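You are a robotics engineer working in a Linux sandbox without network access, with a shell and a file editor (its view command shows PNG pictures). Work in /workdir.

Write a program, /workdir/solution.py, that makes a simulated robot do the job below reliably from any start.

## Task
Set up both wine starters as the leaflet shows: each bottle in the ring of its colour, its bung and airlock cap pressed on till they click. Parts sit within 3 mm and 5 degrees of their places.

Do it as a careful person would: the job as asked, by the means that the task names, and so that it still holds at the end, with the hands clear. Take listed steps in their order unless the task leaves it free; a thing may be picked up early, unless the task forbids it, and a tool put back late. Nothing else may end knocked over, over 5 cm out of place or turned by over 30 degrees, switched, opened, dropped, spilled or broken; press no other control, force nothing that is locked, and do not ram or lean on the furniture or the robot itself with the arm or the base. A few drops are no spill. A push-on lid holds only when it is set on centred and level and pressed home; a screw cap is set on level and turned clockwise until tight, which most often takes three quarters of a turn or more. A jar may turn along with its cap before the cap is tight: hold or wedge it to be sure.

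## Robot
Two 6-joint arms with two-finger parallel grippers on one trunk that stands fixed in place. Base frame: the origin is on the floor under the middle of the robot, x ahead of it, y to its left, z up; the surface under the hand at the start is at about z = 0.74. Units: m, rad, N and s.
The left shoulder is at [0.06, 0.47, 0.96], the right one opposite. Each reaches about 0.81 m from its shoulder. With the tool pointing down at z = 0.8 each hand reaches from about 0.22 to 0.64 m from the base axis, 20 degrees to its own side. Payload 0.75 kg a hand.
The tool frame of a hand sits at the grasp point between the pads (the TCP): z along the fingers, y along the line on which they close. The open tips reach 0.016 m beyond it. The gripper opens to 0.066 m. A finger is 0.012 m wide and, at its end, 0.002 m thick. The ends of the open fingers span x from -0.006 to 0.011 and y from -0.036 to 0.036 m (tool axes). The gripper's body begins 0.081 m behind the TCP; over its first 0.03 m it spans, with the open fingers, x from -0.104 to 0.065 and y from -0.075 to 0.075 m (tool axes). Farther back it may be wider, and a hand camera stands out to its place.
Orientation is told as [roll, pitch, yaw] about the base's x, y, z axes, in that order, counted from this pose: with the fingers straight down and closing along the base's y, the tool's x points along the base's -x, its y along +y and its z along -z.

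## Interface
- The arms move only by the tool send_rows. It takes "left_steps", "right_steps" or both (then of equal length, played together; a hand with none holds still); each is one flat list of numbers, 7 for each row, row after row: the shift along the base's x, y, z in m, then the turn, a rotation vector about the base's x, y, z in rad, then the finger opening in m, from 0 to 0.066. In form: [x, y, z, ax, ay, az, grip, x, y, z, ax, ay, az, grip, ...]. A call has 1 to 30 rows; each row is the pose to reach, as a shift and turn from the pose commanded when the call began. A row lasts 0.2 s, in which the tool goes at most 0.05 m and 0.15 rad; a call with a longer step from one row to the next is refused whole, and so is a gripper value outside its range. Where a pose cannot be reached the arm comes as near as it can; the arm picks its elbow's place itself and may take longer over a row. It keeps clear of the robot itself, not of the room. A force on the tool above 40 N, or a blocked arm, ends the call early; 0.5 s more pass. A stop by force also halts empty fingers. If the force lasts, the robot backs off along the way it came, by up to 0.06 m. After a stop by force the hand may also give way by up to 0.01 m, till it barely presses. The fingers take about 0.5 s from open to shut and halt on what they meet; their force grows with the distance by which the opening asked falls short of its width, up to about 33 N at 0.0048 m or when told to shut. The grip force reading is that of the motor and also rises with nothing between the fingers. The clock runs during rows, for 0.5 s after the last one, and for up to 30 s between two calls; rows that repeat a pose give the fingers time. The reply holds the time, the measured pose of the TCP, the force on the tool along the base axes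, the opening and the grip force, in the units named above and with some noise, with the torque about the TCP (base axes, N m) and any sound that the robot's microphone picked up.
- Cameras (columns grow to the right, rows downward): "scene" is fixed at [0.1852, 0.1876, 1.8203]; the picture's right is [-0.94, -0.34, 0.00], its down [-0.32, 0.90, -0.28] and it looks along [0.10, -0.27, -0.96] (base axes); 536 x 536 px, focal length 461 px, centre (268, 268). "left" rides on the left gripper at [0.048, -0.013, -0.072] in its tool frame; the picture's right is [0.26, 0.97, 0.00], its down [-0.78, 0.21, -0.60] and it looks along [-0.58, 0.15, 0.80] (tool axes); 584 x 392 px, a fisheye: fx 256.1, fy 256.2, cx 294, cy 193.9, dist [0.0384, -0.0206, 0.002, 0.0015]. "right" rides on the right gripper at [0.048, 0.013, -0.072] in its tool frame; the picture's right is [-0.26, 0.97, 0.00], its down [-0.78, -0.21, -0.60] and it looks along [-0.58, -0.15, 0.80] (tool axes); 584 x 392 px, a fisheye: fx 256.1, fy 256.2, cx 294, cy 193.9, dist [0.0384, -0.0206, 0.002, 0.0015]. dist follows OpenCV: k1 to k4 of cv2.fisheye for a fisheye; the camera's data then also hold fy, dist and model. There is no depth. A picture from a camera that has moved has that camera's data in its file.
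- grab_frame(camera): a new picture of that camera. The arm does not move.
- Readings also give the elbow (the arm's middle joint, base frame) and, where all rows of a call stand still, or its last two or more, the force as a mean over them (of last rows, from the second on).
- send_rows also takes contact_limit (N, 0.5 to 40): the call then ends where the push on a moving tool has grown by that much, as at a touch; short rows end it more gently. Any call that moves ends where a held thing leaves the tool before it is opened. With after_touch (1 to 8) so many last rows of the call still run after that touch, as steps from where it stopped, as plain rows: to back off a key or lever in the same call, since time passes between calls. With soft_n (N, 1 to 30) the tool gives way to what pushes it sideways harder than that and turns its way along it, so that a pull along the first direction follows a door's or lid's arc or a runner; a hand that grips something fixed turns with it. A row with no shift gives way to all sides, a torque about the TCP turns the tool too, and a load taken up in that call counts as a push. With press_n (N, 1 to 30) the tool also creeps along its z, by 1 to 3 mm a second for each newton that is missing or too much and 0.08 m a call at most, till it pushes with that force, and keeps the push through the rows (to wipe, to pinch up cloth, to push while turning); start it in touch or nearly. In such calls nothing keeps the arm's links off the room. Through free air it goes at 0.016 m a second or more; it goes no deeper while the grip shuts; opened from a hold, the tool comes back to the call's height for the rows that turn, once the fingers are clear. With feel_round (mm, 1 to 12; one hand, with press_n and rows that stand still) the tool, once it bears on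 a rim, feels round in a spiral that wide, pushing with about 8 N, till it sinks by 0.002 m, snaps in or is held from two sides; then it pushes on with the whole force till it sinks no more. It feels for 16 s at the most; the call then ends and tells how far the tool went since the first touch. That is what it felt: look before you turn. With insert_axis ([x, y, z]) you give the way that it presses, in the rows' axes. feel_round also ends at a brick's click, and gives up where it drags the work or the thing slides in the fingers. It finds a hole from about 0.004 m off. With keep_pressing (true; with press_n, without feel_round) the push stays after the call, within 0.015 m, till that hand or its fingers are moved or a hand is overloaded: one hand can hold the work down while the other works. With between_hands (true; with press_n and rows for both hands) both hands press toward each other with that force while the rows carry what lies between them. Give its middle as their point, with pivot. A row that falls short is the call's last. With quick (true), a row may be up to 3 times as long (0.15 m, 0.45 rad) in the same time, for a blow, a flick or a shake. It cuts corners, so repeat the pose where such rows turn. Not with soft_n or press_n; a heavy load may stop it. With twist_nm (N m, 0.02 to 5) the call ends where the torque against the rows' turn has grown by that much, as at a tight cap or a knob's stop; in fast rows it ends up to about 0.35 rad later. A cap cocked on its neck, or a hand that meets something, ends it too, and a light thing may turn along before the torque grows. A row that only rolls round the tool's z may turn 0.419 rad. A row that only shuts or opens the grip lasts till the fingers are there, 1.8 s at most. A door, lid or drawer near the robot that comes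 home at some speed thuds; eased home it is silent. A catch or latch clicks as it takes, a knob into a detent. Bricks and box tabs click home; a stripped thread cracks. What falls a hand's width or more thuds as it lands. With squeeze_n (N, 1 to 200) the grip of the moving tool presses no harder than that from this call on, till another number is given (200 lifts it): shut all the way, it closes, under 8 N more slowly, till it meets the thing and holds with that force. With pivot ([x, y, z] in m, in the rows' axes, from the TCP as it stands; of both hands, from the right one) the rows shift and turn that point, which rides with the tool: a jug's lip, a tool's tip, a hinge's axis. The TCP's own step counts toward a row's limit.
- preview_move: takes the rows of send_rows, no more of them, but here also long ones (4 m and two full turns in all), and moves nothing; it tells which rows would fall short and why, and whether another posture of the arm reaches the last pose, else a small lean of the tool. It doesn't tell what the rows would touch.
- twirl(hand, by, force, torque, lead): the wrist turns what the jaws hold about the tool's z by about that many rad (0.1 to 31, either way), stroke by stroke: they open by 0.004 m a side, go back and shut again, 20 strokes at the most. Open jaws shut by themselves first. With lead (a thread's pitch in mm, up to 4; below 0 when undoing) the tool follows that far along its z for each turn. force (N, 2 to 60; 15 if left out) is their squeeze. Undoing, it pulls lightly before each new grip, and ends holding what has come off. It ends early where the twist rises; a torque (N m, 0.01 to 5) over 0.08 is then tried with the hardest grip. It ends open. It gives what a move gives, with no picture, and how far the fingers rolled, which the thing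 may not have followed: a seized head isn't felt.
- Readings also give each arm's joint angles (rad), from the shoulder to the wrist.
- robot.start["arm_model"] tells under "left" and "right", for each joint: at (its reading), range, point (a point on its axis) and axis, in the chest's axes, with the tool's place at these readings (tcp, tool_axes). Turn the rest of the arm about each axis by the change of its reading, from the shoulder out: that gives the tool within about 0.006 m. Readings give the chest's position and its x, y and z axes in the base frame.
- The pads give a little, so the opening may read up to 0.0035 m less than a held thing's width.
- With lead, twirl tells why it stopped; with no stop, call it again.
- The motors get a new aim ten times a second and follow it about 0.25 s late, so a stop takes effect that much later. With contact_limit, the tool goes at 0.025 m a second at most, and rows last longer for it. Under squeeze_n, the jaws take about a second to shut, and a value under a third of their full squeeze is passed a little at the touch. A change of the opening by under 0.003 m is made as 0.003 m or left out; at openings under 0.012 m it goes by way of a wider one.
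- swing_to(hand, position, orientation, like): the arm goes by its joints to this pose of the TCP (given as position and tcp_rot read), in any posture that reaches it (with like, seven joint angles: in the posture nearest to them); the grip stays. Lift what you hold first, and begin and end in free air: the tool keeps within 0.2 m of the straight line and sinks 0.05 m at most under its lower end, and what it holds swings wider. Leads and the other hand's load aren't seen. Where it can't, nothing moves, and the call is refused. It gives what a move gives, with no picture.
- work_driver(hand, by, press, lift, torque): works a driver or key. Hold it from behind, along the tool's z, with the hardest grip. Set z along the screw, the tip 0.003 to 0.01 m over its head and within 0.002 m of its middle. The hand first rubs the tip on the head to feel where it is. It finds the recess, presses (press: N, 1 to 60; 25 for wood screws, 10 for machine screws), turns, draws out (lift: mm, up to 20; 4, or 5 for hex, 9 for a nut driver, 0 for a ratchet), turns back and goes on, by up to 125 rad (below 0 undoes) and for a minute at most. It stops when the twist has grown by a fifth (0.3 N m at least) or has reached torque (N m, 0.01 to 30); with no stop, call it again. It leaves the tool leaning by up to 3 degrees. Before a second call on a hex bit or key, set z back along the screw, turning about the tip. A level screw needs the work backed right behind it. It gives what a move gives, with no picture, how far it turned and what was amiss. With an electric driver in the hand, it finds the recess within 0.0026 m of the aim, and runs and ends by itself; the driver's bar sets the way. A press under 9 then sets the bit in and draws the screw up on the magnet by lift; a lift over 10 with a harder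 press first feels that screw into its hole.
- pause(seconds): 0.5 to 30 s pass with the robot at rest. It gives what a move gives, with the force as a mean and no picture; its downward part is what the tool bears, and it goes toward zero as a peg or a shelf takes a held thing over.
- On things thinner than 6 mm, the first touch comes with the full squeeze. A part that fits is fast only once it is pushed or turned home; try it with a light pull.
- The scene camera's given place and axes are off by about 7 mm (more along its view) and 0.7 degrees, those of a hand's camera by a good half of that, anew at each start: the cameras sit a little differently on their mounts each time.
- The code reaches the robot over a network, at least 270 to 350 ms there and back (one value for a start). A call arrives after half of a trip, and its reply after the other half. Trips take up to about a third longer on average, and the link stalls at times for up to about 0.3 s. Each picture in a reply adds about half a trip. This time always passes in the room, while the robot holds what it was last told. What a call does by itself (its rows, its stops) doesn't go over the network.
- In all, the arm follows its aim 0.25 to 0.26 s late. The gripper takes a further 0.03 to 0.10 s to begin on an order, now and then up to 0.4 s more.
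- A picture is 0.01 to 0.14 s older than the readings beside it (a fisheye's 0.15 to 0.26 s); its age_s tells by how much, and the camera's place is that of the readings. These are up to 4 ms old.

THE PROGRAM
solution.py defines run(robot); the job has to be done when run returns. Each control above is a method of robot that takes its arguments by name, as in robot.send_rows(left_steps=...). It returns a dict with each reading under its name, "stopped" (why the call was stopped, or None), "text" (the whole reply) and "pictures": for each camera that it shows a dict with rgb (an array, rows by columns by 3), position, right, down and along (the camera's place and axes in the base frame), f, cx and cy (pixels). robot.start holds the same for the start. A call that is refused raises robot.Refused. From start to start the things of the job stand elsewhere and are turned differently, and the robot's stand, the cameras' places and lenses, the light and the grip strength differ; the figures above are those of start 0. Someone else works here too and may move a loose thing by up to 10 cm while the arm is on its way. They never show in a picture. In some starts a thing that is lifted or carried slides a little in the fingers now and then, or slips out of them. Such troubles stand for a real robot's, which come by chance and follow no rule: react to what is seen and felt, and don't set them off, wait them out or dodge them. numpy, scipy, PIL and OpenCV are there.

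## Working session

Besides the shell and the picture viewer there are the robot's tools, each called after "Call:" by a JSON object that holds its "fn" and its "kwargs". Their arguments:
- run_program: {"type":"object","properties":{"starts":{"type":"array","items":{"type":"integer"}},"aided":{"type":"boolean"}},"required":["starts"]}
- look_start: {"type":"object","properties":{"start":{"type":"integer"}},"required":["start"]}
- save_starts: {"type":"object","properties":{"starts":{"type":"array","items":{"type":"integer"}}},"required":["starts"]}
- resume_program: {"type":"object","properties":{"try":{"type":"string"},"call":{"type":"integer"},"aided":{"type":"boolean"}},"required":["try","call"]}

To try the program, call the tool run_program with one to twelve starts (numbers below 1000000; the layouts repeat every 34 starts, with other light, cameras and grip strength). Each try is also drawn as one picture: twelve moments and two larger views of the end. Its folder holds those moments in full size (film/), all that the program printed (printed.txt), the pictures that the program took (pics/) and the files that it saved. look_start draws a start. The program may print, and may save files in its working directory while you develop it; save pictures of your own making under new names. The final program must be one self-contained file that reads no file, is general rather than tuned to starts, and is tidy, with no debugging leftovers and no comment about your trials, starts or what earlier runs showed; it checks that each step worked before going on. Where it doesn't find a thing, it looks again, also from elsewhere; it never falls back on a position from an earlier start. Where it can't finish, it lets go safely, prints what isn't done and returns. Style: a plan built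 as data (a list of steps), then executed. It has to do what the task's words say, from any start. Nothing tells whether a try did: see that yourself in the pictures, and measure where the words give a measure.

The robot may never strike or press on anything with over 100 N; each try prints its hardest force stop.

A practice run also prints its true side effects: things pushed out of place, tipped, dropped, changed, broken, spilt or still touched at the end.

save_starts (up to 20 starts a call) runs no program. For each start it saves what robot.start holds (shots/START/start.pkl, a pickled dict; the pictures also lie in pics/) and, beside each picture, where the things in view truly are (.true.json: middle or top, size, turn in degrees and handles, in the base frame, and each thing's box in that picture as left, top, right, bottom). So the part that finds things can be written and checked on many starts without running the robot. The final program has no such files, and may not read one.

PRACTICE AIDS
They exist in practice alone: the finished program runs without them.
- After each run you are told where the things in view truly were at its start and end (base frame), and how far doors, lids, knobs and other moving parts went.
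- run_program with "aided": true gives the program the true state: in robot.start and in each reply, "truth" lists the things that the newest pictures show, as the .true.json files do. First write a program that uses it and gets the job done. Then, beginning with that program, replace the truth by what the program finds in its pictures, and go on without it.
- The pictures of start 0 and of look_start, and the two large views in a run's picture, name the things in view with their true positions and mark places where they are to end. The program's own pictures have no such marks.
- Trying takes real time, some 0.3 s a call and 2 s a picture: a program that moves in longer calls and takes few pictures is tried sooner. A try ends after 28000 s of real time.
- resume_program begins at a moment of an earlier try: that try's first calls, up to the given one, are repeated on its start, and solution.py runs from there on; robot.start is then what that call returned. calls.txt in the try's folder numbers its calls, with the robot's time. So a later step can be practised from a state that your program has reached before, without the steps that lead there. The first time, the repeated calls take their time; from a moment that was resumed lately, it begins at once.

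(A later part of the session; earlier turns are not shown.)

```bash
cd /workdir && cat src/10_shapes.py src/45_world.py src/70_plan.py; cat dev/rec.py
```

```text
# ---------------------------------------------------------------- shapes

@dataclass(frozen=True)
class Drum:
    """A cylinder round a thing's axis, in millimetres. Its form says which edges show: the
    outline of a solid, the near side of a sleeve, both circles of a face, and none of glass."""
    bottom: float
    top: float
    radius: float
    colour: str = ""
    form: str = "solid"
    bore: float = 0.0


def bottle_shape(wine, band):
    return (Drum(5.5, 94.5, 30.5, wine), Drum(128.8, 146.6, 18.9, band, "sleeve"),
            Drum(156.5, 156.5, 19.9, "white", "face", 14.7), Drum(0, 105, 34, form="glass"),
            Drum(105, 120, 28, form="glass"), Drum(120, 156, 20.5, form="glass"))


SHAPES = {
    "purple ring": (Drum(0, 18, 43.4, "purple", bore=36),),
    "yellow ring": (Drum(0, 18, 43.4, "yellow", bore=36),),
    "plum bottle": bottle_shape("plum", "purple"),
    "apple bottle": bottle_shape("apple", "yellow"),
    "bung": (Drum(0.8, 3.4, 11.5, "red"), Drum(3.4, 16.2, 13.5, "red"), Drum(16.2, 29, 18.8, "red"),
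             Drum(29, 29, 5.1, "dark", "face")),
    "airlock": (Drum(1.4, 24.2, 3.75, "pale"), Drum(24.2, 78, 17.2, "pale", bore=14.6),
                Drum(49.3, 50.7, 17.5, "dark", "sleeve"), Drum(28.3, 62, 4.9, "dark", "sleeve"),
                Drum(77.4, 77.4, 17.5, "white", "face", 14.5)),
    "bell": (Drum(0.8, 29.1, 11, "pale"),),
    "cap": (Drum(0, 12, 21.5, "red"),),
}


@dataclass(eq=False)
class Thing:
    """A round thing; its pose is that of the middle of its foot, with z along its axis."""
    name: str
    pose: Pose

    @property
    def drums(self):
        return SHAPES[self.name]

    @property
    def height(self):
        return max(drum.top for drum in self.drums) * MM

    @property
    def radius(self):
        return max(drum.radius for drum in self.drums) * MM

    @property
    def middle(self):
        return self.pose @ [0, 0, self.height / 2]

    @property
    def lies(self):
        return abs(self.pose.axis[2]) < 0.85

    def end_for_end(self):
        return self.pose @ Pose(self.height * UP, about_y(np.pi))

    @property
    def surface(self):
        """Points on its surface, in its own frame."""
        return MM * np.array([(drum.radius * np.cos(angle), drum.radius * np.sin(angle), height)
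                              for drum in self.drums if drum.form in ("solid", "glass")
                              for height in np.linspace(drum.bottom, drum.top, int((drum.top - drum.bottom) / 30) + 2)
                              for angle in np.arange(0, 360, 40) * DEG])

    def distance(self, points):
        """How far points are from its surface."""
        local = self.pose.inverse() @ points / MM
        radius, height = norm(local[..., :2]), local[..., 2]
        gaps = [(radius - drum.radius, np.maximum(drum.bottom - height, height - drum.top))
                for drum in self.drums]
        return MM * np.min([np.where((a > 0) & (b > 0), np.hypot(a, b), np.maximum(a, b))
                            for a, b in gaps], axis=0)

    def pierced(self, points, eye, behind=False):
        """Whether it stands between points and the eye or, if that is asked too, behind them."""
        start = self.pose.inverse() @ points / MM
        way = self.pose.inverse() @ eye / MM - start + 1e-9
        closest = -(start * way)[:, :2].sum(1) / (way * way)[:, :2].sum(1)
        hit = np.zeros(len(points), bool)
        for drum in self.drums:
            if drum.form != "face" and not (drum.form == "glass" and behind):
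                ends = (np.array([[drum.bottom], [drum.top]]) - start[:, 2]) / way[:, 2]
                first, last = np.maximum(ends.min(0), -9 if behind else 0), np.minimum(ends.max(0), 1)
                at = np.array([np.clip(closest, first, last), first, last])
                radii = norm(start[:, :2] + at[..., None] * way[:, :2])
                hit |= (first < last) & (radii[0] < drum.radius) & (radii[1:].max(0) > drum.bore)
        return hit

    def lines(self, view):
        """Its edges in a view as (colour, points, directions along them, directions outward)."""
        eye = self.pose.inverse() @ view.pose.p / MM
        spacing = max(norm(view.pose.p - self.middle) / MM * 3 / view.focal[0], 1.0)
        for drum in self.drums:
            for points, along, outward in drum_edges(drum, eye, spacing):
                points, keep = self.pose @ (points * MM), slice(None)
                along, outward = along @ self.pose.R.T, outward @ self.pose.R.T
                if drum.form == "solid":
                    keep = ~self.pierced(points + 0.04 * MM * outward, view.pose.p, behind=True)
                yield drum.colour, points[keep], along[keep], outward[keep]


def drum_edges(drum, eye, spacing):
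    """The circles and flanks of a drum that may show from the eye, in the drum's own frame."""
    if drum.form == "glass" or (drum.form == "face" and eye[2] < drum.top + 0.15 * norm(eye[:2])):
        return
    ends = [(drum.top, 1)] + [(drum.bottom, -1)] * (drum.form != "face")
    for (height, end), (radius, side) in itertools.product(ends, [(drum.radius, 1), (drum.bore, -1)]):
        if radius:
            angles = np.linspace(0, 2 * np.pi, int(max(2 * np.pi * radius / spacing, 12)), False)
            out = np.column_stack([np.cos(angles), np.sin(angles), 0 * angles])
            if drum.form == "sleeve":
                out = out[out @ eye > radius + 0.15 * norm(eye[:2])]
            outward = side * out * (drum.form != "sleeve") + end * UP * (drum.form != "face")
            yield radius * out + height * UP, np.cross(UP, out), outward
    heights = np.arange(drum.bottom + spacing / 2, drum.top - spacing / 4, spacing)
    if len(heights) > 1 and norm(eye[:2]) > 1.05 * drum.radius:
        for side in (-1, 1):
            out = about_z(bearing(eye) + side * np.arccos(drum.radius / norm(eye[:2])))[:, 0]
            ones = np.ones((len(heights), 1))
            yield drum.radius * out + heights[:, None] * UP, ones * UP, ones * out


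@dataclass(eq=False)
class Block:
    """A convex obstacle, given by the planes of its faces (outward normal, distance)."""
    pose: Pose
    faces: np.ndarray

    def distance(self, points):
        return ((self.pose.inverse() @ points) @ self.faces[:, :3].T - self.faces[:, 3]).max(-1)

    def pierced(self, points, eye):
        start = (self.pose.inverse() @ points) @ self.faces[:, :3].T - self.faces[:, 3]
        rate = (self.pose.inverse() @ eye) @ self.faces[:, :3].T - self.faces[:, 3] - start + 1e-12
        crossing = -start / rate
        return np.where(rate < 0, crossing, 0).max(1).clip(0) < np.where(rate > 0, crossing, 1).min(1).clip(None, 1)


def box_faces(length, width, height):
    return np.column_stack([np.vstack([np.eye(3), -np.eye(3)]),
                            [length / 2, width / 2, height, length / 2, width / 2, 0]])


def finger_blocks(tool, gap):
    """The two fingers of a hand as wedges, a little larger than they are."""
    return [Block(tool, np.array([[0, 0, 1, 17.5 * MM], [0, 0, -1, 0.11], [0, -side, 0, -gap / 2 + 0.7 * MM],
                                  [0, side, 0.45, gap / 2 + 11 * MM], [1, 0, 0.27, 13.5 * MM],
                                  [-1, 0, 0.38, 9 * MM]]))
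            for side in (-1, 1)]


@dataclass(eq=False)
class Fingers:
    """The edges of a hand's fingers that its own camera sees against the background."""
    pose: Pose
    # From, to and outward in the tool frame, with y counted from the pad; millimetres.
    EDGES = (((9.0, 3.5, 13.2), (14.14, 14.17, -12), (2, 1, 1), 12),
             ((5.55, 0.03, 16), (0.4, 0.01, 16), (0, -1, 1), 6),
             ((-2.19, 0.24, 13.54), (-15.96, 4.03, -25), (-2, -1, 0), 14))

    def lines(self, view):
        for (start, end, outward, count), side in itertools.product(self.EDGES, (-1, 1)):
            mirror = np.array([1, side, 1])
            points = (np.linspace(start, end, count) * MM + [0, view.gap / 2, 0]) * mirror
            along, outward = (np.tile(self.pose.R @ (v * mirror), (count, 1))
                              for v in (unit(np.subtract(end, start)), unit(outward)))
            yield "dark", self.pose @ points, along, outward


# ---------------------------------------------------------------- what stands where

@dataclass(frozen=True)
class Fitting:
    """How a part is held and seated. Heights are of its foot over the foot of the thing below."""
    count: int
    grip: float  # the height on the part at which the pads take it
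    width: float  # its width there
    rim: float  # where it meets the rim of its seat
    home: float  # where it ends
    play: float  # how near to the middle it is brought before it is put in
    force: float  # the hardest push that it gets
    squeeze: float = LIGHT_GRIP  # the grip in which it is carried
    pitch: float = 35  # the best angle between the fingers and its axis, in degrees
    lower: float = 0.0  # how far down slanting fingers take it, so that their camera sees the seat
    swing: float = 4 * DEG  # by how much a single look may turn it in the grip
    clicks: bool = False
    drop: float = 0.0  # how far above home it is let go
    weight: float = 0.0
    slack: float = 3.5 * MM  # how far from home it may appear to be


BOTTLE = Fitting(1, 138 * MM, 39 * MM, 18 * MM, 0.0, 1.0 * MM, 6, squeeze=FULL_GRIP, pitch=18, weight=4.8, slack=5 * MM)
FITTINGS = {
    "plum bottle": BOTTLE,
    "apple bottle": BOTTLE,
    "bung": Fitting(2, 26 * MM, 36 * MM, 158 * MM, 142 * MM, 0.8 * MM, 34, clicks=True),
    "airlock": Fitting(2, 56 * MM, 34 * MM, 29 * MM, 5 * MM, 0.7 * MM, 6, pitch=30, lower=13 * MM),
    "bell": Fitting(2, 27 * MM, 22 * MM, 78 * MM, 35 * MM, 0.5 * MM, 0, swing=0.4 * DEG, drop=27 * MM),
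    "cap": Fitting(2, 10 * MM, 43 * MM, 78 * MM, 69 * MM, 0.6 * MM, 34, squeeze=FULL_GRIP, clicks=True),
}
BORES = {"bell": 8.4, "cap": 17.8}  # the radius of the open end, in millimetres
PLATFORM = Block(Pose(np.array([-0.13, 0, 0])), box_faces(0.6, 1.3, 0.85))


def home_pose(name, seat):
    return seat.pose @ Pose(FITTINGS[name].home * UP)


def top_of(stack):
    """The thing in a stack that takes the next part."""
    return next(thing for thing in reversed(stack) if thing.name != "bell")


def next_for(stack):
    """The name of the part that a stack needs next, or None."""
    bottle = next(name for name, colour in BANDS.items() if stack[0].name.startswith(colour))
    return (bottle, "bung", "airlock", "bell", "cap", None)[len(stack) - 1]


def at_home(part, seat):
    proper = Thing(part.name, home_pose(part.name, seat))
    near = norm(part.middle - proper.middle) < FITTINGS[part.name].slack
    return near and angle_between(part.pose.axis, proper.pose.axis) < 4 * DEG


def entered(part, stack):
    """Whether a part is the one that a stack needs and has its foot in the seat."""
    foot = top_of(stack).pose.inverse() @ part.pose.p
    return part.name == next_for(stack) and norm(level(foot)) < 5 * MM and foot[2] < FITTINGS[part.name].rim - 2 * MM


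def colours_round(thing, view, radii, heights, angles):
    """The colours at points of a thing, given in millimetres, by radius, height and angle."""
    radius, height, angle = grid(radii, heights, angles).T
    points = thing.pose @ (MM * np.column_stack([radius * np.cos(angle), radius * np.sin(angle), height]))
    return view.colours(view.project(points)[None]).reshape(len(radii), len(heights), len(angles), 3)


def bell_shows(airlock, view):
    """Whether a view from above has the top of a bell round the tube. That is about as light as the
    rim and of one colour, while the floor of an empty airlock is darker and reddish in patches."""
    bell, angles = Thing("bell", home_pose("bell", airlock)), np.arange(36) * 10 * DEG
    red, green, blue = colours_round(bell, view, (2, 4, 6, 7, 8), [bell.height / MM], angles).T
    rim = colours_round(airlock, view, [16], [airlock.height / MM], angles)[..., 1]
    redness = (red - green) / (red + green + blue)
    return np.median(green) / np.median(rim) - 20 * np.abs(redness - np.median(redness)).mean() > 0.65


def wrong_way_round(part, view):
    """Whether a bell or a cap, whose outline is alike at both ends, is end for end to its pose.
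    The open end has a dark inside, and the side has a groove near the closed end."""
    if part.name not in BORES:
        return False
    bore, height = BORES[part.name], part.height / MM
    eye = unit(part.pose.inverse() @ view.pose.p - part.height / 2 * UP)
    near_side, far_side = bearing(eye) + np.arange(-40, 41, 5) * DEG, bearing(eye) + np.arange(70, 291, 10) * DEG

    def groove(heights):
        light = colours_round(part, view, [part.radius / MM], heights, near_side)[0].mean((1, 2))
        return np.max(np.minimum(light[:-8], light[8:]) - light[4:-4])

    *inside, rim = colours_round(part, view, (bore - 1.6, bore - 4, bore + 1.3), [height * (eye[2] > 0)], far_side).sum(-1)
    hollow = max(0.86 - np.median(np.min(inside, axis=0) / rim), -0.04) * (abs(eye[2]) > 0.25)
    from_end = np.arange(0.5, 6, 0.3)
    return groove(from_end) - groove(height - from_end) + 0.7 * hollow * np.sign(eye[2]) > 0


def on_seat(thing, spread, tilt):
    """The freedom of a thing in a ring or on another part."""
    return freedom([spread] * 3, [tilt, tilt, 0], thing.middle)


class World:
    """The loose parts, the obstacles, and each ring with the parts that are seated on it."""

    def __init__(self):
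        self.stacks = {colour: [] for colour in BANDS.values()}
        self.loose, self.board, self.furniture, self.bare = [], None, [], None

    @property
    def things(self):
        return [thing for stack in self.stacks.values() for thing in stack] + self.loose

    def obstacles(self, *excepted):
        everything = (*self.things, PLATFORM, self.board, *self.furniture)
        return [each for each in everything if each is not None and each not in excepted]

    def missing(self, name):
        return FITTINGS[name].count - sum(thing.name == name for thing in self.things)

    def take_stock(self, views):
        """Find everything anew. What was seated stays so while it is seen in its place."""
        table, fresh = TableMap(views), World()
        fresh.furniture = [*find_furniture(table), *find_walls(views)]
        fresh.bare = over_disc(table.layer("table", 0), 0.04)
        rings = [ring for colour in self.stacks for ring in fresh.find(colour + " ring", 1, table, views, 0.55)]
        if len(rings) < 2 or abs(norm(rings[0].pose.p - rings[1].pose.p) - 0.14) > 0.012:
            raise Trouble("the board is not to be seen")
        first, second = (ring.pose.p for ring in rings)
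        board = Pose(np.r_[(first + second)[:2] / 2, TABLE], about_z(bearing(second - first)))
        fresh.board = Block(board, box_faces(0.27, 0.12, BOARD_TOP - TABLE))
        for ring, (colour, stack) in zip(rings, self.stacks.items()):
            fresh.stacks[colour] = standing(ring, len(stack), views)
        for name in FITTINGS:
            fresh.loose += fresh.find(name, fresh.missing(name), table, views)
        for stack in fresh.stacks.values():
            fresh.look_on_top(stack, views)
        return fresh

    def find(self, name, count, table, views, least=1):
        """Up to so many things of a name, those that show best."""
        found = []
        for poses in candidates(name, table) if count else ():
            place = level(Thing(name, poses[0]).middle) + TABLE * UP
            on_board = self.board is None or self.board.distance(place + 7 * MM * UP) < 0
            rise = on_board * (BOARD_TOP - TABLE) * UP
            place, poses = place + rise, [pose.shifted(rise) for pose in poses]
            near = nearest_views(place, views, self.furniture)
            certain = [thing for shown, thing in found if shown > CERTAIN]
            free = all(other.distance(place + [3 * MM * UP, 30 * MM * UP]).min() > 6 * MM
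                       for other in (*self.things, *self.furniture, *certain))
            if len(certain) < count and free and len(near) > 1:
                shown, thing = identify(name, poses, lambda thing: on_table(thing, 5 * MM), near, self.things)
                rivals = [pair for pair in found if norm(pair[1].middle - thing.middle) < 2 * thing.radius]
                if shown > max([least, *(other for other, _ in rivals)]):
                    found = [pair for pair in found if pair not in rivals] + [(shown, thing)]
        return [thing for _, thing in sorted(found, key=lambda pair: -pair[0])[:count]]

    def look_on_top(self, stack, views):
        """Look for a missing part on the stack that needs it, where it may have come to rest."""
        name, seat = next_for(stack), top_of(stack)
        if name and self.missing(name):
            fitting = FITTINGS[name]
            poses = [seat.pose @ Pose(height * UP) for height in (fitting.home + fitting.drop, fitting.rim)]
            near = nearest_views(poses[0].p, views, count=7)
            shown, part = identify(name, poses, lambda part: on_seat(part, 3 * MM, 4 * DEG), near, self.things)
            if shown > 1:
                self.loose.append(part)

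    def free_places(self):
        """Places on the bare table with room round them."""
        places = grid(MAP_X[::10], MAP_Y[::10], [TABLE])
        free = (self.bare[::10, ::10].ravel() > 0.6) & (np.abs(places[:, 0] - 0.42) < 0.19)
        for other in self.obstacles():
            free &= other.distance(places + 0.01 * UP) > 0.055
        return places[free]


def standing(ring, length, views):
    """The stack of a length on a ring, less those parts at its top that the views do not show."""
    stack = [ring]
    while len(stack) < length:
        stack.append(Thing(next_for(stack), home_pose(next_for(stack), top_of(stack))))
    column, top = stack[1:], top_of(stack)
    if column:
        near, motions = nearest_views(top.middle, views, count=7), on_seat(column[0], 2 * MM, 0.4 * DEG)
        move(column, search(column, motions, near, stack))
        fit([(column, motions)], near, stack)
        if showing(top, near, stack) < 0.6:
            return standing(ring, stack.index(top), views)
    return stack


# ---------------------------------------------------------------- the plan

@dataclass(frozen=True)
class Step:
    """A part that is to be seated on what stands in the ring of a colour."""
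    part: str
    ring: str

    def done(self, world):
        return any(thing.name == self.part for thing in world.stacks[self.ring])

    def __str__(self):
        return f"{self.part} at the {self.ring} ring"


PLAN = [
    Step("plum bottle", "purple"), Step("apple bottle", "yellow"),
    Step("bung", "purple"), Step("bung", "yellow"),
    Step("airlock", "purple"), Step("airlock", "yellow"),
    Step("bell", "purple"), Step("bell", "yellow"),
    Step("cap", "purple"), Step("cap", "yellow"),
]
TRIES = 12  # for each step


def run(controls):
    worker, tries, sure = Worker(controls), Counter(), False

    def undone():
        return [step for step in PLAN if not step.done(worker.world)]

    while undone() and tries[undone()[0]] < TRIES:
        step = undone()[0]
        worker.variety = min(tries[step] / 3, 1)
        tries[step] += 1
        try:
            if not sure:
                worker.survey()
                sure = True
            if step == undone()[0]:
                worker.advance(step.part, worker.world.stacks[step.ring])
        except (Trouble, controls.Refused) as trouble:
            print(f"Trouble with the {step}: {trouble}")
            sure = False
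    for _ in range(3):
        try:
            worker.withdraw()
            break
        except (Trouble, controls.Refused) as trouble:
            print(f"Trouble in clearing the hands: {trouble}")
    print("Not done: " + "; ".join(map(str, undone())) if undone() else "Both wine starters are set up.")


# ---- development recorder (not part of the final program)
import pickle as _pickle, copy as _copy, time as _time
np.set_printoptions(precision=1, suppress=True, linewidth=200)
_LOG, _TXT, _NOW = [], open('trace.txt', 'w'), [0.0]
def _say(*a):
    print(f'[{len(_LOG) - 1} {_NOW[0]:.0f}s]', *a, file=_TXT, flush=True)
class _Recorder:
    def __init__(self, robot):
        self._r = robot; self.start = robot.start; self.Refused = robot.Refused
        _LOG.append(dict(name='start', reply=dict(robot.start)))
    def __getattr__(self, name):
        def call(**kw):
            try: reply = getattr(self._r, name)(**kw)
            except self.Refused as e:
                _LOG.append(dict(name=name, kw=kw, refused=str(e))); _say('REFUSED', name, e); raise
            keep = dict(reply); keep.pop('text', None)
            if keep.get('pictures'): keep['pictures'] = {c: dict(p, rgb=cv2.imencode('.png', np.asarray(p['rgb'], np.uint8))[1]) for c, p in keep['pictures'].items()}
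            _LOG.append(dict(name=name, kw=kw, reply=keep)); _NOW[0] = reply.get('time_s', _NOW[0])
            odd = {k: v for k, v in reply.items() if not k.startswith(('left_', 'right_', 'chest', 'truth', 'pictures', 'text', 'time_s', 'stops so', 'taken', 'head pan')) and 'allow a turn' not in k and v is not None}
            if odd and name != 'preview_move': _say('   !!', str(odd)[:260])
            return reply
        return call
def _plain(t): return (t.name, t.pose.p.copy(), t.pose.R.copy())
def _wrap(owner, name, before=None, after=None):
    get = owner.get if isinstance(owner, dict) else lambda n, d=None: getattr(owner, n, d)
    f = get(name, None)
    if f is None: return
    def g(*a, **k):
        if before: before(*a, **k)
        try: r = f(*a, **k)
        except Trouble as e:
            if not getattr(e, 'told', 0): _say('TROUBLE in', name, ':', e); e.told = 1
            raise
        if after: after(r, *a, **k)
        return r
    if isinstance(owner, dict): owner[name] = g
    else: setattr(owner, name, g)
_G = globals()
def _tag(views, *a, **k):
    for i, v in enumerate(views): v.index = len(_LOG) - len(views) + i
_wrap(Robot, 'look', after=_tag)
_FITS, _QUIET = [], [0]
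def _after_fit(r, free, views, others=(), *a, **k):
    if _QUIET[0]: return
    things = list(dict.fromkeys(b for g, _ in free for b in g if isinstance(b, Thing)))
    _FITS.append(dict(things=[_plain(t) for t in things], others=[_plain(t) for t in others if t not in things and isinstance(t, Thing)],
                      views=[(v.index, v.pose.p.copy(), v.pose.R.copy(), [(b.pose.p, b.pose.R, b.faces) for b in v.fingers], v.arm.balance) for v in views]))
    _say('    fit', len(_FITS) - 1, ' '.join(f"{t.name}:" + '/'.join(f'{showing(t, [v], others):.1f}' for v in views) for t in things))
_wrap(_G, 'fit', after=_after_fit)
def _q1(*a, **k): _QUIET[0] = 1; _say('survey')
def _q0(r, w, *a, **k):
    _QUIET[0] = 0
    _say('stock', ' '.join(f"{t.name}{(t.pose.p * 1e3).round().astype(int).tolist()}" + ('' if t.pose.axis[2] > .99 else f'z{t.pose.axis[2]:.2f}') for t in w.world.things).replace(', ', ','))
    _LOG[-1]['calibration'] = [(a.errors, a.mount.p, a.mount.R, a.balance) for a in w.arms]
_wrap(Worker, 'survey', _q1, _q0)
def _hand(arm):
    h = arm.held.pose; g = h.inverse() @ PAD * 1e3
    return f'pad-on-part h{g[2]:.1f} r{norm(g[:2]):.1f} tilt{np.degrees(angle_between((arm.pose() @ h).axis, UP)):.1f} gap{arm.gap * 1e3:.1f}'
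def _pos(s): 
    return f'{s.position() * 1e3} ang{np.degrees(angle_between((s.arm.pose() @ s.arm.held.pose).axis, (s.target or s.seat.pose).axis)):.1f}'
_wrap(Worker, 'reach_for', lambda w, hold, part: _say('PICK', part.name, hold.arm.side, f'cost {hold.cost:.1f} pitch {np.degrees(angle_between(-hold.tool.axis, part.pose.axis)):.0f}', part.pose.p * 1e3))
_wrap(Worker, 'find_again', after=lambda r, w, arm, part, *a: _say('  found', part.pose.p * 1e3, f'tilt{np.degrees(angle_between(part.pose.axis, UP)):.1f}'))
def _htrue(arm):
    p = Thing(arm.held.name, arm.pose() @ arm.held.pose); t = _truth(p, .06)
    return f"true {(np.array(t['centre']) - p.middle) * 1e3} tilt {t['tilt']}" if t else ''
_wrap(Worker, 'finds_in_hand', after=lambda r, w, arm: _say('  hold', r, _hand(arm), _htrue(arm)))
def _truth(thing, d=.03):
    c = [t for t in _LOG[-1].get('reply', {}).get('truth') or [] if t['name'] == _TN.get(thing.name) and norm(np.array(t['centre']) - thing.middle) < d]
    return min(c, key=lambda t: norm(np.array(t['centre']) - thing.middle)) if c else None
_wrap(_G, 'wrong_way_round', after=lambda r, part, view: _say('  WAY', r, part.name, 'fit', len(_FITS) - 1, f'tilt {np.degrees(angle_between(part.pose.axis, UP)):.0f}', 'true', (_truth(part) or {}).get('tilt')) if part.name in BORES else 0)
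_wrap(Seating, 'measure', lambda s, *a, **k: _say('  before ', _pos(s)) if s.arm.held else 0, lambda r, s, *a, **k: _say('  measure', _pos(s), _hand(s.arm), f'seat tilt{np.degrees(angle_between(s.seat.pose.axis, UP)):.1f}', 'offset', s.offset.p * 1e3) if s.arm.held else 0)
_TN = {'bung': 'bored bung', 'airlock': 'airlock', 'bell': 'airlock bell', 'cap': 'airlock cap', 'plum bottle': 'plum starter bottle', 'apple bottle': 'apple starter bottle'}
def _true(thing):
    for e in _LOG[:-4:-1]:
        c = [np.array(t['centre']) for t in e.get('reply', {}).get('truth') or [] if t['name'] == _TN.get(thing.name) and norm(np.array(t['centre']) - thing.middle) < .03]
        if c: return min(c, key=lambda c: norm(c - thing.middle))
def _true_rel(part, seat):
    a, b = _true(part), _true(seat)
    return '' if a is None or b is None else f'TRUE {(a - b) * 1e3} err {((part.middle - seat.middle) - (a - b)) * 1e3}'
_wrap(Seating, 'measure', after=lambda r, s, *a, **k: _say('    ', s.name, _true_rel(Thing(s.name, s.arm.pose() @ s.arm.held.pose), s.seat)))
def _red(r, airlock, view):
    bell = Thing('bell', home_pose('bell', airlock)); _say('  peek red', round(float(r), 2), _true_rel(bell, airlock))
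_wrap(_G, 'bell_shows', after=_red)
_SEAT = [None]
for _n in ('enter', 'finish', 'press', 'retreat'):
    _wrap(Lowering if _n == 'press' else Seating, _n, lambda s, *a, _n=_n, **k: (_SEAT.__setitem__(0, s), _say(' ', _n)), lambda r, s, *a, **k: _SEAT.__setitem__(0, None))
def _after_step(r, arm, goal, point, *a):
    s = _SEAT[0]
    if s and s.arm.held: _say('      step', _pos(s), f'load {arm.payload:.0f} fz {arm.force[2]:.0f} gap {arm.gap * 1e3:.1f}')
    else: _say('      step miss', arm.miss(goal, point)[:3] * 1e3)
_wrap(Arm, 'step', after=_after_step)
for _n in ('let_go', 'watch', 'seat', 'set_down', 'withdraw', 'choose', 'rise', 'put_away', 'reseat', 'accept', 'tour', 'stand_up'): _wrap(Worker, _n, lambda *a, _n=_n, **k: _say(' ', _n))
def _pre(w, name, stack):
    if name == 'bell' and PEEK_EMPTY: w.peek(top_of(stack))
PEEK_EMPTY = False
_wrap(Worker, 'advance', _pre); _wrap(Worker, 'conclude')
TRIES = 6
def _home(part, seat):
    m = home_pose(part.name, seat).inverse() @ part.pose
    _say('  home?', part.name, (m @ (part.height / 2 * UP) - part.height / 2 * UP) * 1e3, f'tilt{np.degrees(angle_between(m.axis, UP)):.1f}')
_wrap(_G, 'at_home', _home); _wrap(Seating, 'inspect')
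_wrap(Worker, 'choose', after=lambda r, *a: _say('  move cost', f'{r.cost:.1f}', 'seats' if r.seats else f'RELAY to {r.target.p * 1e3} z{r.target.axis[2]:.1f}' if r.target else 'STAND'))
_run = run
def run(robot):
    try: _run(_Recorder(robot))
    finally:
        _LOG[0]['fits'] = _FITS; _pickle.dump(_LOG, open('log.pkl', 'wb')); _say('end; cpu', round(_time.process_time()))
```

```bash
cd /workdir && cat dev/b13.py; echo ------; cat dev/b9.py; echo -----; cat dev/b10.py; echo ------; cat dev/b11.py; ls runs | tail -30
```

```text
import pickle,glob,sys,re,numpy as np
from scipy.spatial.transform import Rotation as Ro
np.set_printoptions(precision=2,suppress=True,linewidth=200)
def off(e,xy):
    T=[t for t in e.get('reply',{}).get('truth') or [] if np.linalg.norm(np.subtract(t['centre'][:2],xy))<.03 and t['centre'][2]>.9]
    b=[t for t in T if t['name']=='airlock bell']; a=[t for t in T if t['name']=='airlock']
    if a and b: return np.subtract(b[0]['centre'],a[0]['centre'])*1e3,b[0]['tilt'],a[0]['tilt']
R_=[]
for f in sorted(sum((glob.glob(f'/workdir/runs/{p}_*/log.pkl') for p in sys.argv[1:]),[])):
    L=pickle.load(open(f,'rb')); lines=open(f[:-7]+'trace.txt').read().split('\n'); name=None
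    for l in lines:
        m=re.match(r'\[(\d+)',l)
        if not m: continue
        c=int(m.group(1))
        k=re.search(r'PICK (.*) (left|right) cost \S+ pitch (\d+)',l)
        if k: name,side,pitch=k.groups(); ce=None; errs=[]; fits=[]
        if ' enter' in l: ce=c
        k=re.search(r' fit (\d+)',l)
        if k: fi=int(k.group(1))
        k=re.search(r'bell TRUE .* err \[(.*?)\]',l)
        if k and 'peek' not in l and ce: errs.append(np.array(k.group(1).split(),float)); fits.append((c,fi))
        if 'let_go' in l and name=='bell' and ce and c+2<len(L) and side+'_tcp_rot' in L[c].get('reply',{}) and len(errs)>3:
            r=L[c]['reply']; R=Ro.from_euler('xyz',r[side+'_tcp_rot']).as_matrix()@np.diag([-1.,1,-1]); p=np.array(r[side+'_position'])
            f2=R[:2,2]/np.linalg.norm(R[:2,2]); lat=np.array([-f2[1],f2[0]]); B=np.array([f2,lat])
            b,a=off(L[c],p[:2]),off(L[c+2],p[:2])
            if a and b: R_.append(dict(run=f.split('/')[-2],side=side,pitch=int(pitch),B=B,errs=np.array([B@e[:2] for e in errs[-4:]]),ez=[e[2] for e in errs[-4:]],before=B@b[0][:2],after=B@a[0][:2],fits=fits[-4:],letgo=c))
pickle.dump(R_,open('b13.pkl','wb'))
E=np.array([r['errs'] for r in R_]); A=np.array([r['after'] for r in R_]); Bf=np.array([r['before'] for r in R_])
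print(len(E),'err mean',E.mean(0).ravel(),'sd',E.std(0).ravel(),'ez',np.mean([r['ez'] for r in R_],0),np.std([r['ez'] for r in R_],0))
for i in (0,1): print(np.corrcoef(np.column_stack([E[:,:,i],Bf[:,i],A[:,i]]).T))
pairs=[(a,b) for a,b in zip(R_,R_[1:]) if a['run']==b['run'] and a['side']==b['side']]
print(len(pairs),[np.corrcoef([a['after'][i] for a,b in pairs],[b['after'][i] for a,b in pairs])[0,1] for i in (0,1)])
------
import pickle,glob,sys,numpy as np
rows=[]
for f in sorted(sum((glob.glob(f'/workdir/runs/{p}_*/log.pkl') for p in sys.argv[1:]),[])):
    L=pickle.load(open(f,'rb')); fin={}
    for e in L:
        T=e.get('reply',{}).get('truth') or []
        for b in T:
            if b['name']=='airlock bell' and abs(b['centre'][2]-.951)<.003:
                near=lambda n:[t for t in T if n in t['name'] and np.linalg.norm(np.subtract(t['centre'],b['centre'])[:2])<.008]
                a,bo,c=near('airlock'),near('starter bottle'),near('cap')
                a=[t for t in a if t['name']=='airlock']
                if a and bo:
                    key=bo[0]['name'][:4]; d=(np.subtract(b['centre'],a[0]['centre'])*1e3)[:2]
                    capped=bool(c) and c[0]['centre'][2]<.978
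                    s=fin.setdefault(key,{})
                    if not c: s['pre']=d
                    if capped: s['post']=d; s['bot']=(np.subtract(b['centre'],bo[0]['centre'])*1e3)[:2]; s['tilt']=b['tilt']
    for k,s in fin.items():
        if 'post' in s and 'pre' in s: rows.append((np.linalg.norm(s['pre']),np.linalg.norm(s['post']),np.linalg.norm(s['bot']),np.linalg.norm(s['post']-s['pre']),s['tilt'],f.split('/')[-2]+k))
rows.sort(key=lambda r:-r[1])
for r in rows[:16]: print('pre %.1f post %.1f vs bottle %.1f moved %.1f tilt %s %s'%r)
print(len(rows),np.percentile([r[:4] for r in rows],[25,50,75,90],axis=0).round(1))
print([t for t in L[0]['reply']['truth'] if 'bell' in t['name']][:1])
-----
import pickle,glob,sys,re,numpy as np
from scipy.spatial.transform import Rotation as Ro
np.set_printoptions(precision=2,suppress=True,linewidth=200)
rows=[];caps=[]
def off(L,c0,c1,xy):
    out=[]
    for e in L[c0:c1]:
        T=[t for t in e.get('reply',{}).get('truth') or [] if np.linalg.norm(np.subtract(t['centre'][:2],xy))<.03 and t['centre'][2]>.93]
        b=[t for t in T if t['name']=='airlock bell' and t['centre'][2]<.954]; a=[t for t in T if t['name']=='airlock']
        if a and b: out.append(np.subtract(b[0]['centre'],a[0]['centre'])[:2]*1e3)
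    return out
for f in sorted(sum((glob.glob(f'/workdir/runs/{p}_*/log.pkl') for p in sys.argv[1:]),[])):
    L=pickle.load(open(f,'rb')); lines=open(f[:-7]+'trace.txt').read().split('\n'); name=None
    for l in lines:
        m=re.match(r'\[(\d+)',l)
        if not m: continue
        c=int(m.group(1))
        k=re.search(r'PICK (.*) (left|right) cost \S+ pitch (\d+)',l)
        if k: name,side,pitch=k.groups(); ce=None
        if ' enter' in l: ce=c
        if 'let_go' in l and name in('bell','cap') and ce:
            r=L[c]['reply']; R=Ro.from_euler('xyz',r[side+'_tcp_rot']).as_matrix()@np.diag([-1.,1,-1]); p=np.array(r[side+'_position'])
            f2=R[:2,2]/np.linalg.norm(R[:2,2]); lat=np.array([-f2[1],f2[0]]); x=R[:2,0]/np.linalg.norm(R[:2,0])
            o='left' if side=='right' else 'right'; w=p[:2]-np.array(r[o+'_position'])[:2]; w/=np.linalg.norm(w)
            after=off(L,c+2,c+14,p[:2]); before=off(L,ce,c-3,p[:2])
            if name=='bell' and after: d=after[-1]; rows.append((side=='right',int(pitch),x@f2,d@f2,d@lat,d@w,*d))
            if name=='cap' and after and before: d=after[-1]-before[0]; caps.append((side=='right',int(pitch),x@f2,d@f2,d@lat,d@w,*d))
for nm,A in(('drop',rows),('cap',caps)):
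    A=np.array(A,float); print(nm,len(A),'cols right pitch x.f fwd lat watch x y')
    for lab,s in (('all',A[:,0]>-1),('right',A[:,0]==1),('left',A[:,0]==0),('p<40',A[:,1]<40),('p>=40',A[:,1]>=40),('x.f>0',A[:,2]>0),('x.f<0',A[:,2]<0)):
        if s.sum(): print(' ',lab,s.sum(),A[s].mean(0),A[s].std(0)[3:])
------
import pickle,glob,sys,re,numpy as np
from scipy.spatial.transform import Rotation as Ro
np.set_printoptions(precision=2,suppress=True,linewidth=200)
rows=[]
def off(e,xy):
    T=[t for t in e.get('reply',{}).get('truth') or [] if np.linalg.norm(np.subtract(t['centre'][:2],xy))<.03 and t['centre'][2]>.9]
    b=[t for t in T if t['name']=='airlock bell']; a=[t for t in T if t['name']=='airlock']; g=[t for t in T if t['name']=='bored bung']
    if a and b: return np.subtract(b[0]['centre'],a[0]['centre'])*1e3,b[0]['tilt'],a[0]['tilt']
for f in sorted(sum((glob.glob(f'/workdir/runs/{p}_*/log.pkl') for p in sys.argv[1:]),[])):
    L=pickle.load(open(f,'rb')); lines=open(f[:-7]+'trace.txt').read().split('\n'); name=None; st=None
    for l in lines:
        m=re.match(r'\[(\d+)',l)
        if not m: continue
        c=int(m.group(1))
        k=re.search(r'PICK (.*) (left|right) cost \S+ pitch (\d+)',l)
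        if k: name,side,pitch=k.groups(); ce=None
        if ' enter' in l: ce=c
        k=re.search(r'(?:step|measure) \[(.*?)\] ang(\S+)',l)
        if k: st=np.array(k.group(1).split(),float),float(k.group(2))
        k=re.search(r'pad-on-part h(\S+) r(\S+)',l)
        if k: pad=k.groups()
        if 'let_go' in l and name=='bell' and ce and c+2<len(L) and side+'_tcp_rot' in L[c].get('reply',{}):
            r=L[c]['reply']; R=Ro.from_euler('xyz',r[side+'_tcp_rot']).as_matrix()@np.diag([-1.,1,-1]); p=np.array(r[side+'_position'])
            f2=R[:2,2]/np.linalg.norm(R[:2,2]); lat=np.array([-f2[1],f2[0]]); B=np.array([f2,lat])
            b,a=off(L[c],p[:2]),off(L[c+2],p[:2])
            if a and b:
                rows.append((side=='right',int(pitch),*(B@b[0][:2]),*(B@(a[0]-b[0])[:2]),*b[0][:2],*(a[0]-b[0])[:2],b[0][2],b[1],b[2],np.linalg.norm(a[0][:2])))
                if rows[-1][-1]>1.9: print(f.split('/')[-2],side,pitch,'before',B@b[0][:2],b[0][2].round(),'tilts',b[1:],'after',B@a[0][:2],'believed',st,pad)
A=np.array(rows,float); print('right pitch | before fwd lat | drop fwd lat | before x y | drop x y | z tilt atilt')
for lab,s in (('all',A[:,0]>-1),('right',A[:,0]==1),('left',A[:,0]==0),('p<40',A[:,1]<40),('p>=40',A[:,1]>=40)):
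    print(' ',lab,s.sum(),A[s].mean(0),'\n       sd',A[s].std(0))
side=2*A[:,0]-1
for nm,y in (('after fwd',A[:,2]+A[:,4]),('after lat',A[:,3]+A[:,5]),('before fwd',A[:,2]),('before lat',A[:,3])):
    X=np.column_stack([1+0*side,side,(A[:,1]-38)/10]); k=np.linalg.lstsq(X,y,rcond=None)[0]; r=y-X@k
    print(nm,'const,right,pitch/10',k,'+-',np.sqrt(np.diag(np.linalg.inv(X.T@X)))*r.std(),'res',r.std().round(2))
print(np.polyfit(A[:,2],A[:,2]+A[:,4],1),np.polyfit(A[:,3],A[:,3]+A[:,5],1))
for p in np.unique(A[:,1]):
    for s in (0,1):
        m=(A[:,1]==p)&(A[:,0]==s)
        if m.sum(): print(p,s,m.sum(),(A[m,2:4]+A[m,4:6]).mean(0))
043_start42
043_start45
043_start49
043_start52
043_start57
043_start59
043_start68
044_start102
044_start103
044_start104
044_start105
044_start106
044_start107
044_start108
044_start109
044_start110
044_start111
046_start105
047_start112
047_start113
047_start114
047_start115
047_start116
047_start117
047_start118
047_start119
047_start120
047_start121
047_start122
047_start123
```

```bash
cd /workdir/dev && python3 b9.py 03 04 2>&1 | tail -26; echo ----; cat b8.py; echo ----; cat b12.py; echo; cat resume.py; ls ../runs | cut -c1-3 | uniq -c | tr '\n' ' '
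```

```text
Traceback (most recent call last):
  File "/workdir/dev/b9.py", line 22, in <module>
    print(len(rows),np.percentile([r[:4] for r in rows],[25,50,75,90],axis=0).round(1))
                    ~~~~~~~~~~~~~^^^^^^^^^^^^^^^^^^^^^^^^^^^^^^^^^^^^^^^^^^^^
IndexError: index -1 is out of bounds for axis 0 with size 0
----
from fv import *
import re
np.set_printoptions(precision=0,suppress=True,linewidth=200)
def rel(e,c):
    T=e.get('reply',{}).get('truth') or []; out={}
    for t in T:
        if S.norm(np.subtract(t['centre'],c)[:2])<.012: out[t['name'].replace('plum starter ','').replace('apple starter ','')]=t
    return out
run,which=sys.argv[1],int(sys.argv[2])
L=rawload(run); lines=open(f'/workdir/runs/{run}/trace.txt').read().split('\n')
starts=[i for i,l in enumerate(lines) if 'PICK cap' in l]; i0=starts[which]
i1=next(i for i in range(i0,len(lines)) if 'accept' in lines[i])
ie=next(i for i in range(i0,i1) if ' enter' in lines[i])
call=lambda l:int(re.match(r'\[(\d+)',l).group(1))
c0,c1=call(lines[ie]),call(lines[i1])
note={}
for l in lines[ie:i1]:
    if ' step [' in l or 'finish' in l or 'let_go' in l or '!!' in l: note[call(l)]=note.get(call(l),'')+re.sub(r'\s+',' ',l.split('s]',1)[1])
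cap=[t for t in L[c1]['reply']['truth'] if t['name']=='airlock cap' and t['centre'][2]>.96]
last=[t for e in L[c0:c1] for t in e.get('reply',{}).get('truth') or [] if t['name']=='airlock cap' and t['centre'][2]>.985][0]
base=None
for c in range(c0,c1+1):
    r=rel(L[c],last['centre'])
    if L[c]['name']!='send_rows' or 'airlock' not in r: continue
    if base is None: base=np.array(r['airlock']['centre'])
    s=' '.join(f"{k[-4:]}{((np.array(r[k]['centre'])-base)*1e3)[:2 if k!='airlock cap' else 3]}{r[k]['tilt']},{r[k].get('turn_deg',r[k].get('turn',''))}" for k in ('bottle','airlock','airlock bell','airlock cap') if k in r)
    print(c,s.replace('.',''),note.get(c,'')[:70])
----
import pickle,glob,sys,re,numpy as np
np.set_printoptions(precision=0,suppress=True,linewidth=200)
def state(e,xy):
    T=[t for t in e.get('reply',{}).get('truth') or [] if np.linalg.norm(np.subtract(t['centre'][:2],xy))<.015]
    g=lambda n:next((t for t in T if t['name']==n or n=='bottle' and 'starter' in t['name']),None)
    return g('airlock bell'),g('airlock'),g('airlock cap'),g('bottle')
def caps(pats):
  for f in sorted(sum((glob.glob(f'/workdir/runs/{p}*/log.pkl') for p in pats),[])):
    L=pickle.load(open(f,'rb')); lines=open(f[:-7]+'trace.txt').read().split('\n'); name=None; note={}
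    for l in lines:
        m=re.match(r'\[(\d+)',l)
        if not m: continue
        c=int(m.group(1)); k=re.search(r'PICK (.*) (left|right) cost \S+ pitch (\d+)',l)
        if k: name,side,pitch=k.groups(); ce=None
        if ' enter' in l and ce is None: ce=c
        if re.search(r' step \[|finish|let_go|!!',l): note[c]=note.get(c,'')+re.sub(r'\s+',' ',l.split('s]',1)[1])
        if 'let_go' in l and name=='cap' and ce and side+'_position' in L[c].get('reply',{}):
            p=L[c]['reply'][side+'_position'][:2]
            cs=[t for t in L[c]['reply'].get('truth') or [] if t['name']=='airlock cap' and t['centre'][2]>.96]
            if cs: yield f.split('/')[-2],side,pitch,L,ce,c,min(cs,key=lambda t:np.linalg.norm(np.subtract(t['centre'][:2],p)))['centre'][:2],note
if __name__=='__main__':
  for run,side,pitch,L,ce,c1,xy,note in caps(sys.argv[1:]):
    seq=[(c,*state(L[c],xy)) for c in range(ce,c1+3) if L[c]['name']=='send_rows']; seq=[s for s in seq if s[1] and s[2] and s[3]]
    if not seq: continue
    off=lambda s:(np.subtract(s[1]['centre'],s[2]['centre'])*1e3)[:2]
    if np.linalg.norm(off(seq[-1])-off(seq[0]))<1.9: continue
    print(run,side,pitch); a0=np.array(seq[0][2]['centre'])
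    for s in seq:
        c,b,a,k,bo=s
        if k['centre'][2]<.988: print('  ',c,'bell',(np.subtract(b['centre'],a0)*1e3),b['tilt'],int(b['yaw']),'| air',(np.subtract(a['centre'],a0)*1e3),a['tilt'],int(a['yaw']),'| cap',(np.subtract(k['centre'],a0)*1e3),k['tilt'],int(k['yaw']),note.get(c,'')[:66])


# ---- dev: begin in the middle of an earlier try
_LENGTHS = {'purple': 3, 'yellow': 2}
_run2 = run
def run(robot):
    st = dict(robot.pause(seconds=0.5))
    st['pictures'] = {s: robot.grab_frame(camera=s)['pictures'][s] for s in ('left', 'right')}
    st['arm_model'] = {s: {'point': [None, [0.06, y, 0]]} for s, y in (('left', .47), ('right', -.47))}
    class R:
        start, Refused = st, robot.Refused
        def __getattr__(s, n): return getattr(robot, n)
    i0 = Worker.__init__
    def init(w, c):
        i0(w, c)
        for a in w.arms: a.swing(a.q)
        for k, n in _LENGTHS.items(): w.world.stacks[k] = [Thing('', None)] * n
    Worker.__init__ = init
    _run2(R())
      1 002       1 004       1 005       1 006       3 007       1 008       1 009       1 010       1 011       3 012       8 013       1 014       2 015       2 016       2 017       1 018       3 019       2 020       2 021       2 022       4 023       8 024       1 025       4 026       8 027       4 028       8 029       1 030       6 031       6 032       8 033       8 034      10 035      12 036       2 037       1 038       1 039       2 040       2 041       6 042       8 043      10 044       1 046      12 047 
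```

```bash
cd /workdir/dev && ls ../runs/036_* | head -30; for r in 033 034 035 036 042 043; do ls ../runs/${r}_*/log.pkl 2>/dev/null | wc -l; done; python3 b9.py 033 034 035 036 042 043 2>&1 | tail -26
```

```text
../runs/036_start42:
calls.txt
film
film.png
log.pkl
pics
printed.txt
solution.py
trace.txt

../runs/036_start64:
calls.txt
film
film.png
log.pkl
pics
printed.txt
solution.py
trace.txt

../runs/036_start65:
calls.txt
film
film.png
log.pkl
pics
printed.txt
solution.py
trace.txt

8
8
10
12
6
8
pre 1.4 post 3.6 vs bottle 3.2 moved 3.6 tilt 0 042_start68plum
pre 3.2 post 3.2 vs bottle 4.5 moved 0.0 tilt 1 034_start40plum
pre 1.0 post 3.2 vs bottle 3.2 moved 2.2 tilt 0 036_start64plum
pre 1.4 post 3.2 vs bottle 3.2 moved 2.0 tilt 0 036_start71plum
pre 3.2 post 3.2 vs bottle 4.5 moved 0.0 tilt 1 034_start48plum
pre 1.4 post 3.0 vs bottle 3.0 moved 2.2 tilt 1 036_start65appl
pre 2.2 post 3.0 vs bottle 3.0 moved 1.4 tilt 1 036_start68plum
pre 3.2 post 3.0 vs bottle 4.0 moved 1.0 tilt 1 043_start52appl
pre 2.2 post 3.0 vs bottle 3.2 moved 1.4 tilt 0 033_start54appl
pre 2.8 post 2.8 vs bottle 2.8 moved 0.0 tilt 1 033_start55appl
pre 1.4 post 2.8 vs bottle 2.8 moved 4.2 tilt 0 042_start68appl
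pre 2.2 post 2.2 vs bottle 2.2 moved 0.0 tilt 0 033_start43plum
pre 2.2 post 2.2 vs bottle 2.8 moved 0.0 tilt 0 033_start51plum
pre 2.2 post 2.2 vs bottle 2.8 moved 1.4 tilt 0 033_start51appl
pre 1.4 post 2.2 vs bottle 2.2 moved 1.0 tilt 0 034_start39plum
pre 1.0 post 2.2 vs bottle 2.2 moved 1.4 tilt 2 034_start44plum
99 [[1.  1.  1.  0. ]
 [1.  1.4 1.4 1. ]
 [1.4 2.  2.2 1. ]
 [2.2 2.8 3.  1.4]]
[{'name': 'airlock bell', 'centre': [0.464, 0.117, 0.755], 'size': [0.022, 0.022, 0.03], 'yaw': 177.0, 'tilt': 0, 'foot_top_z': [0.74, 0.77]}]
```

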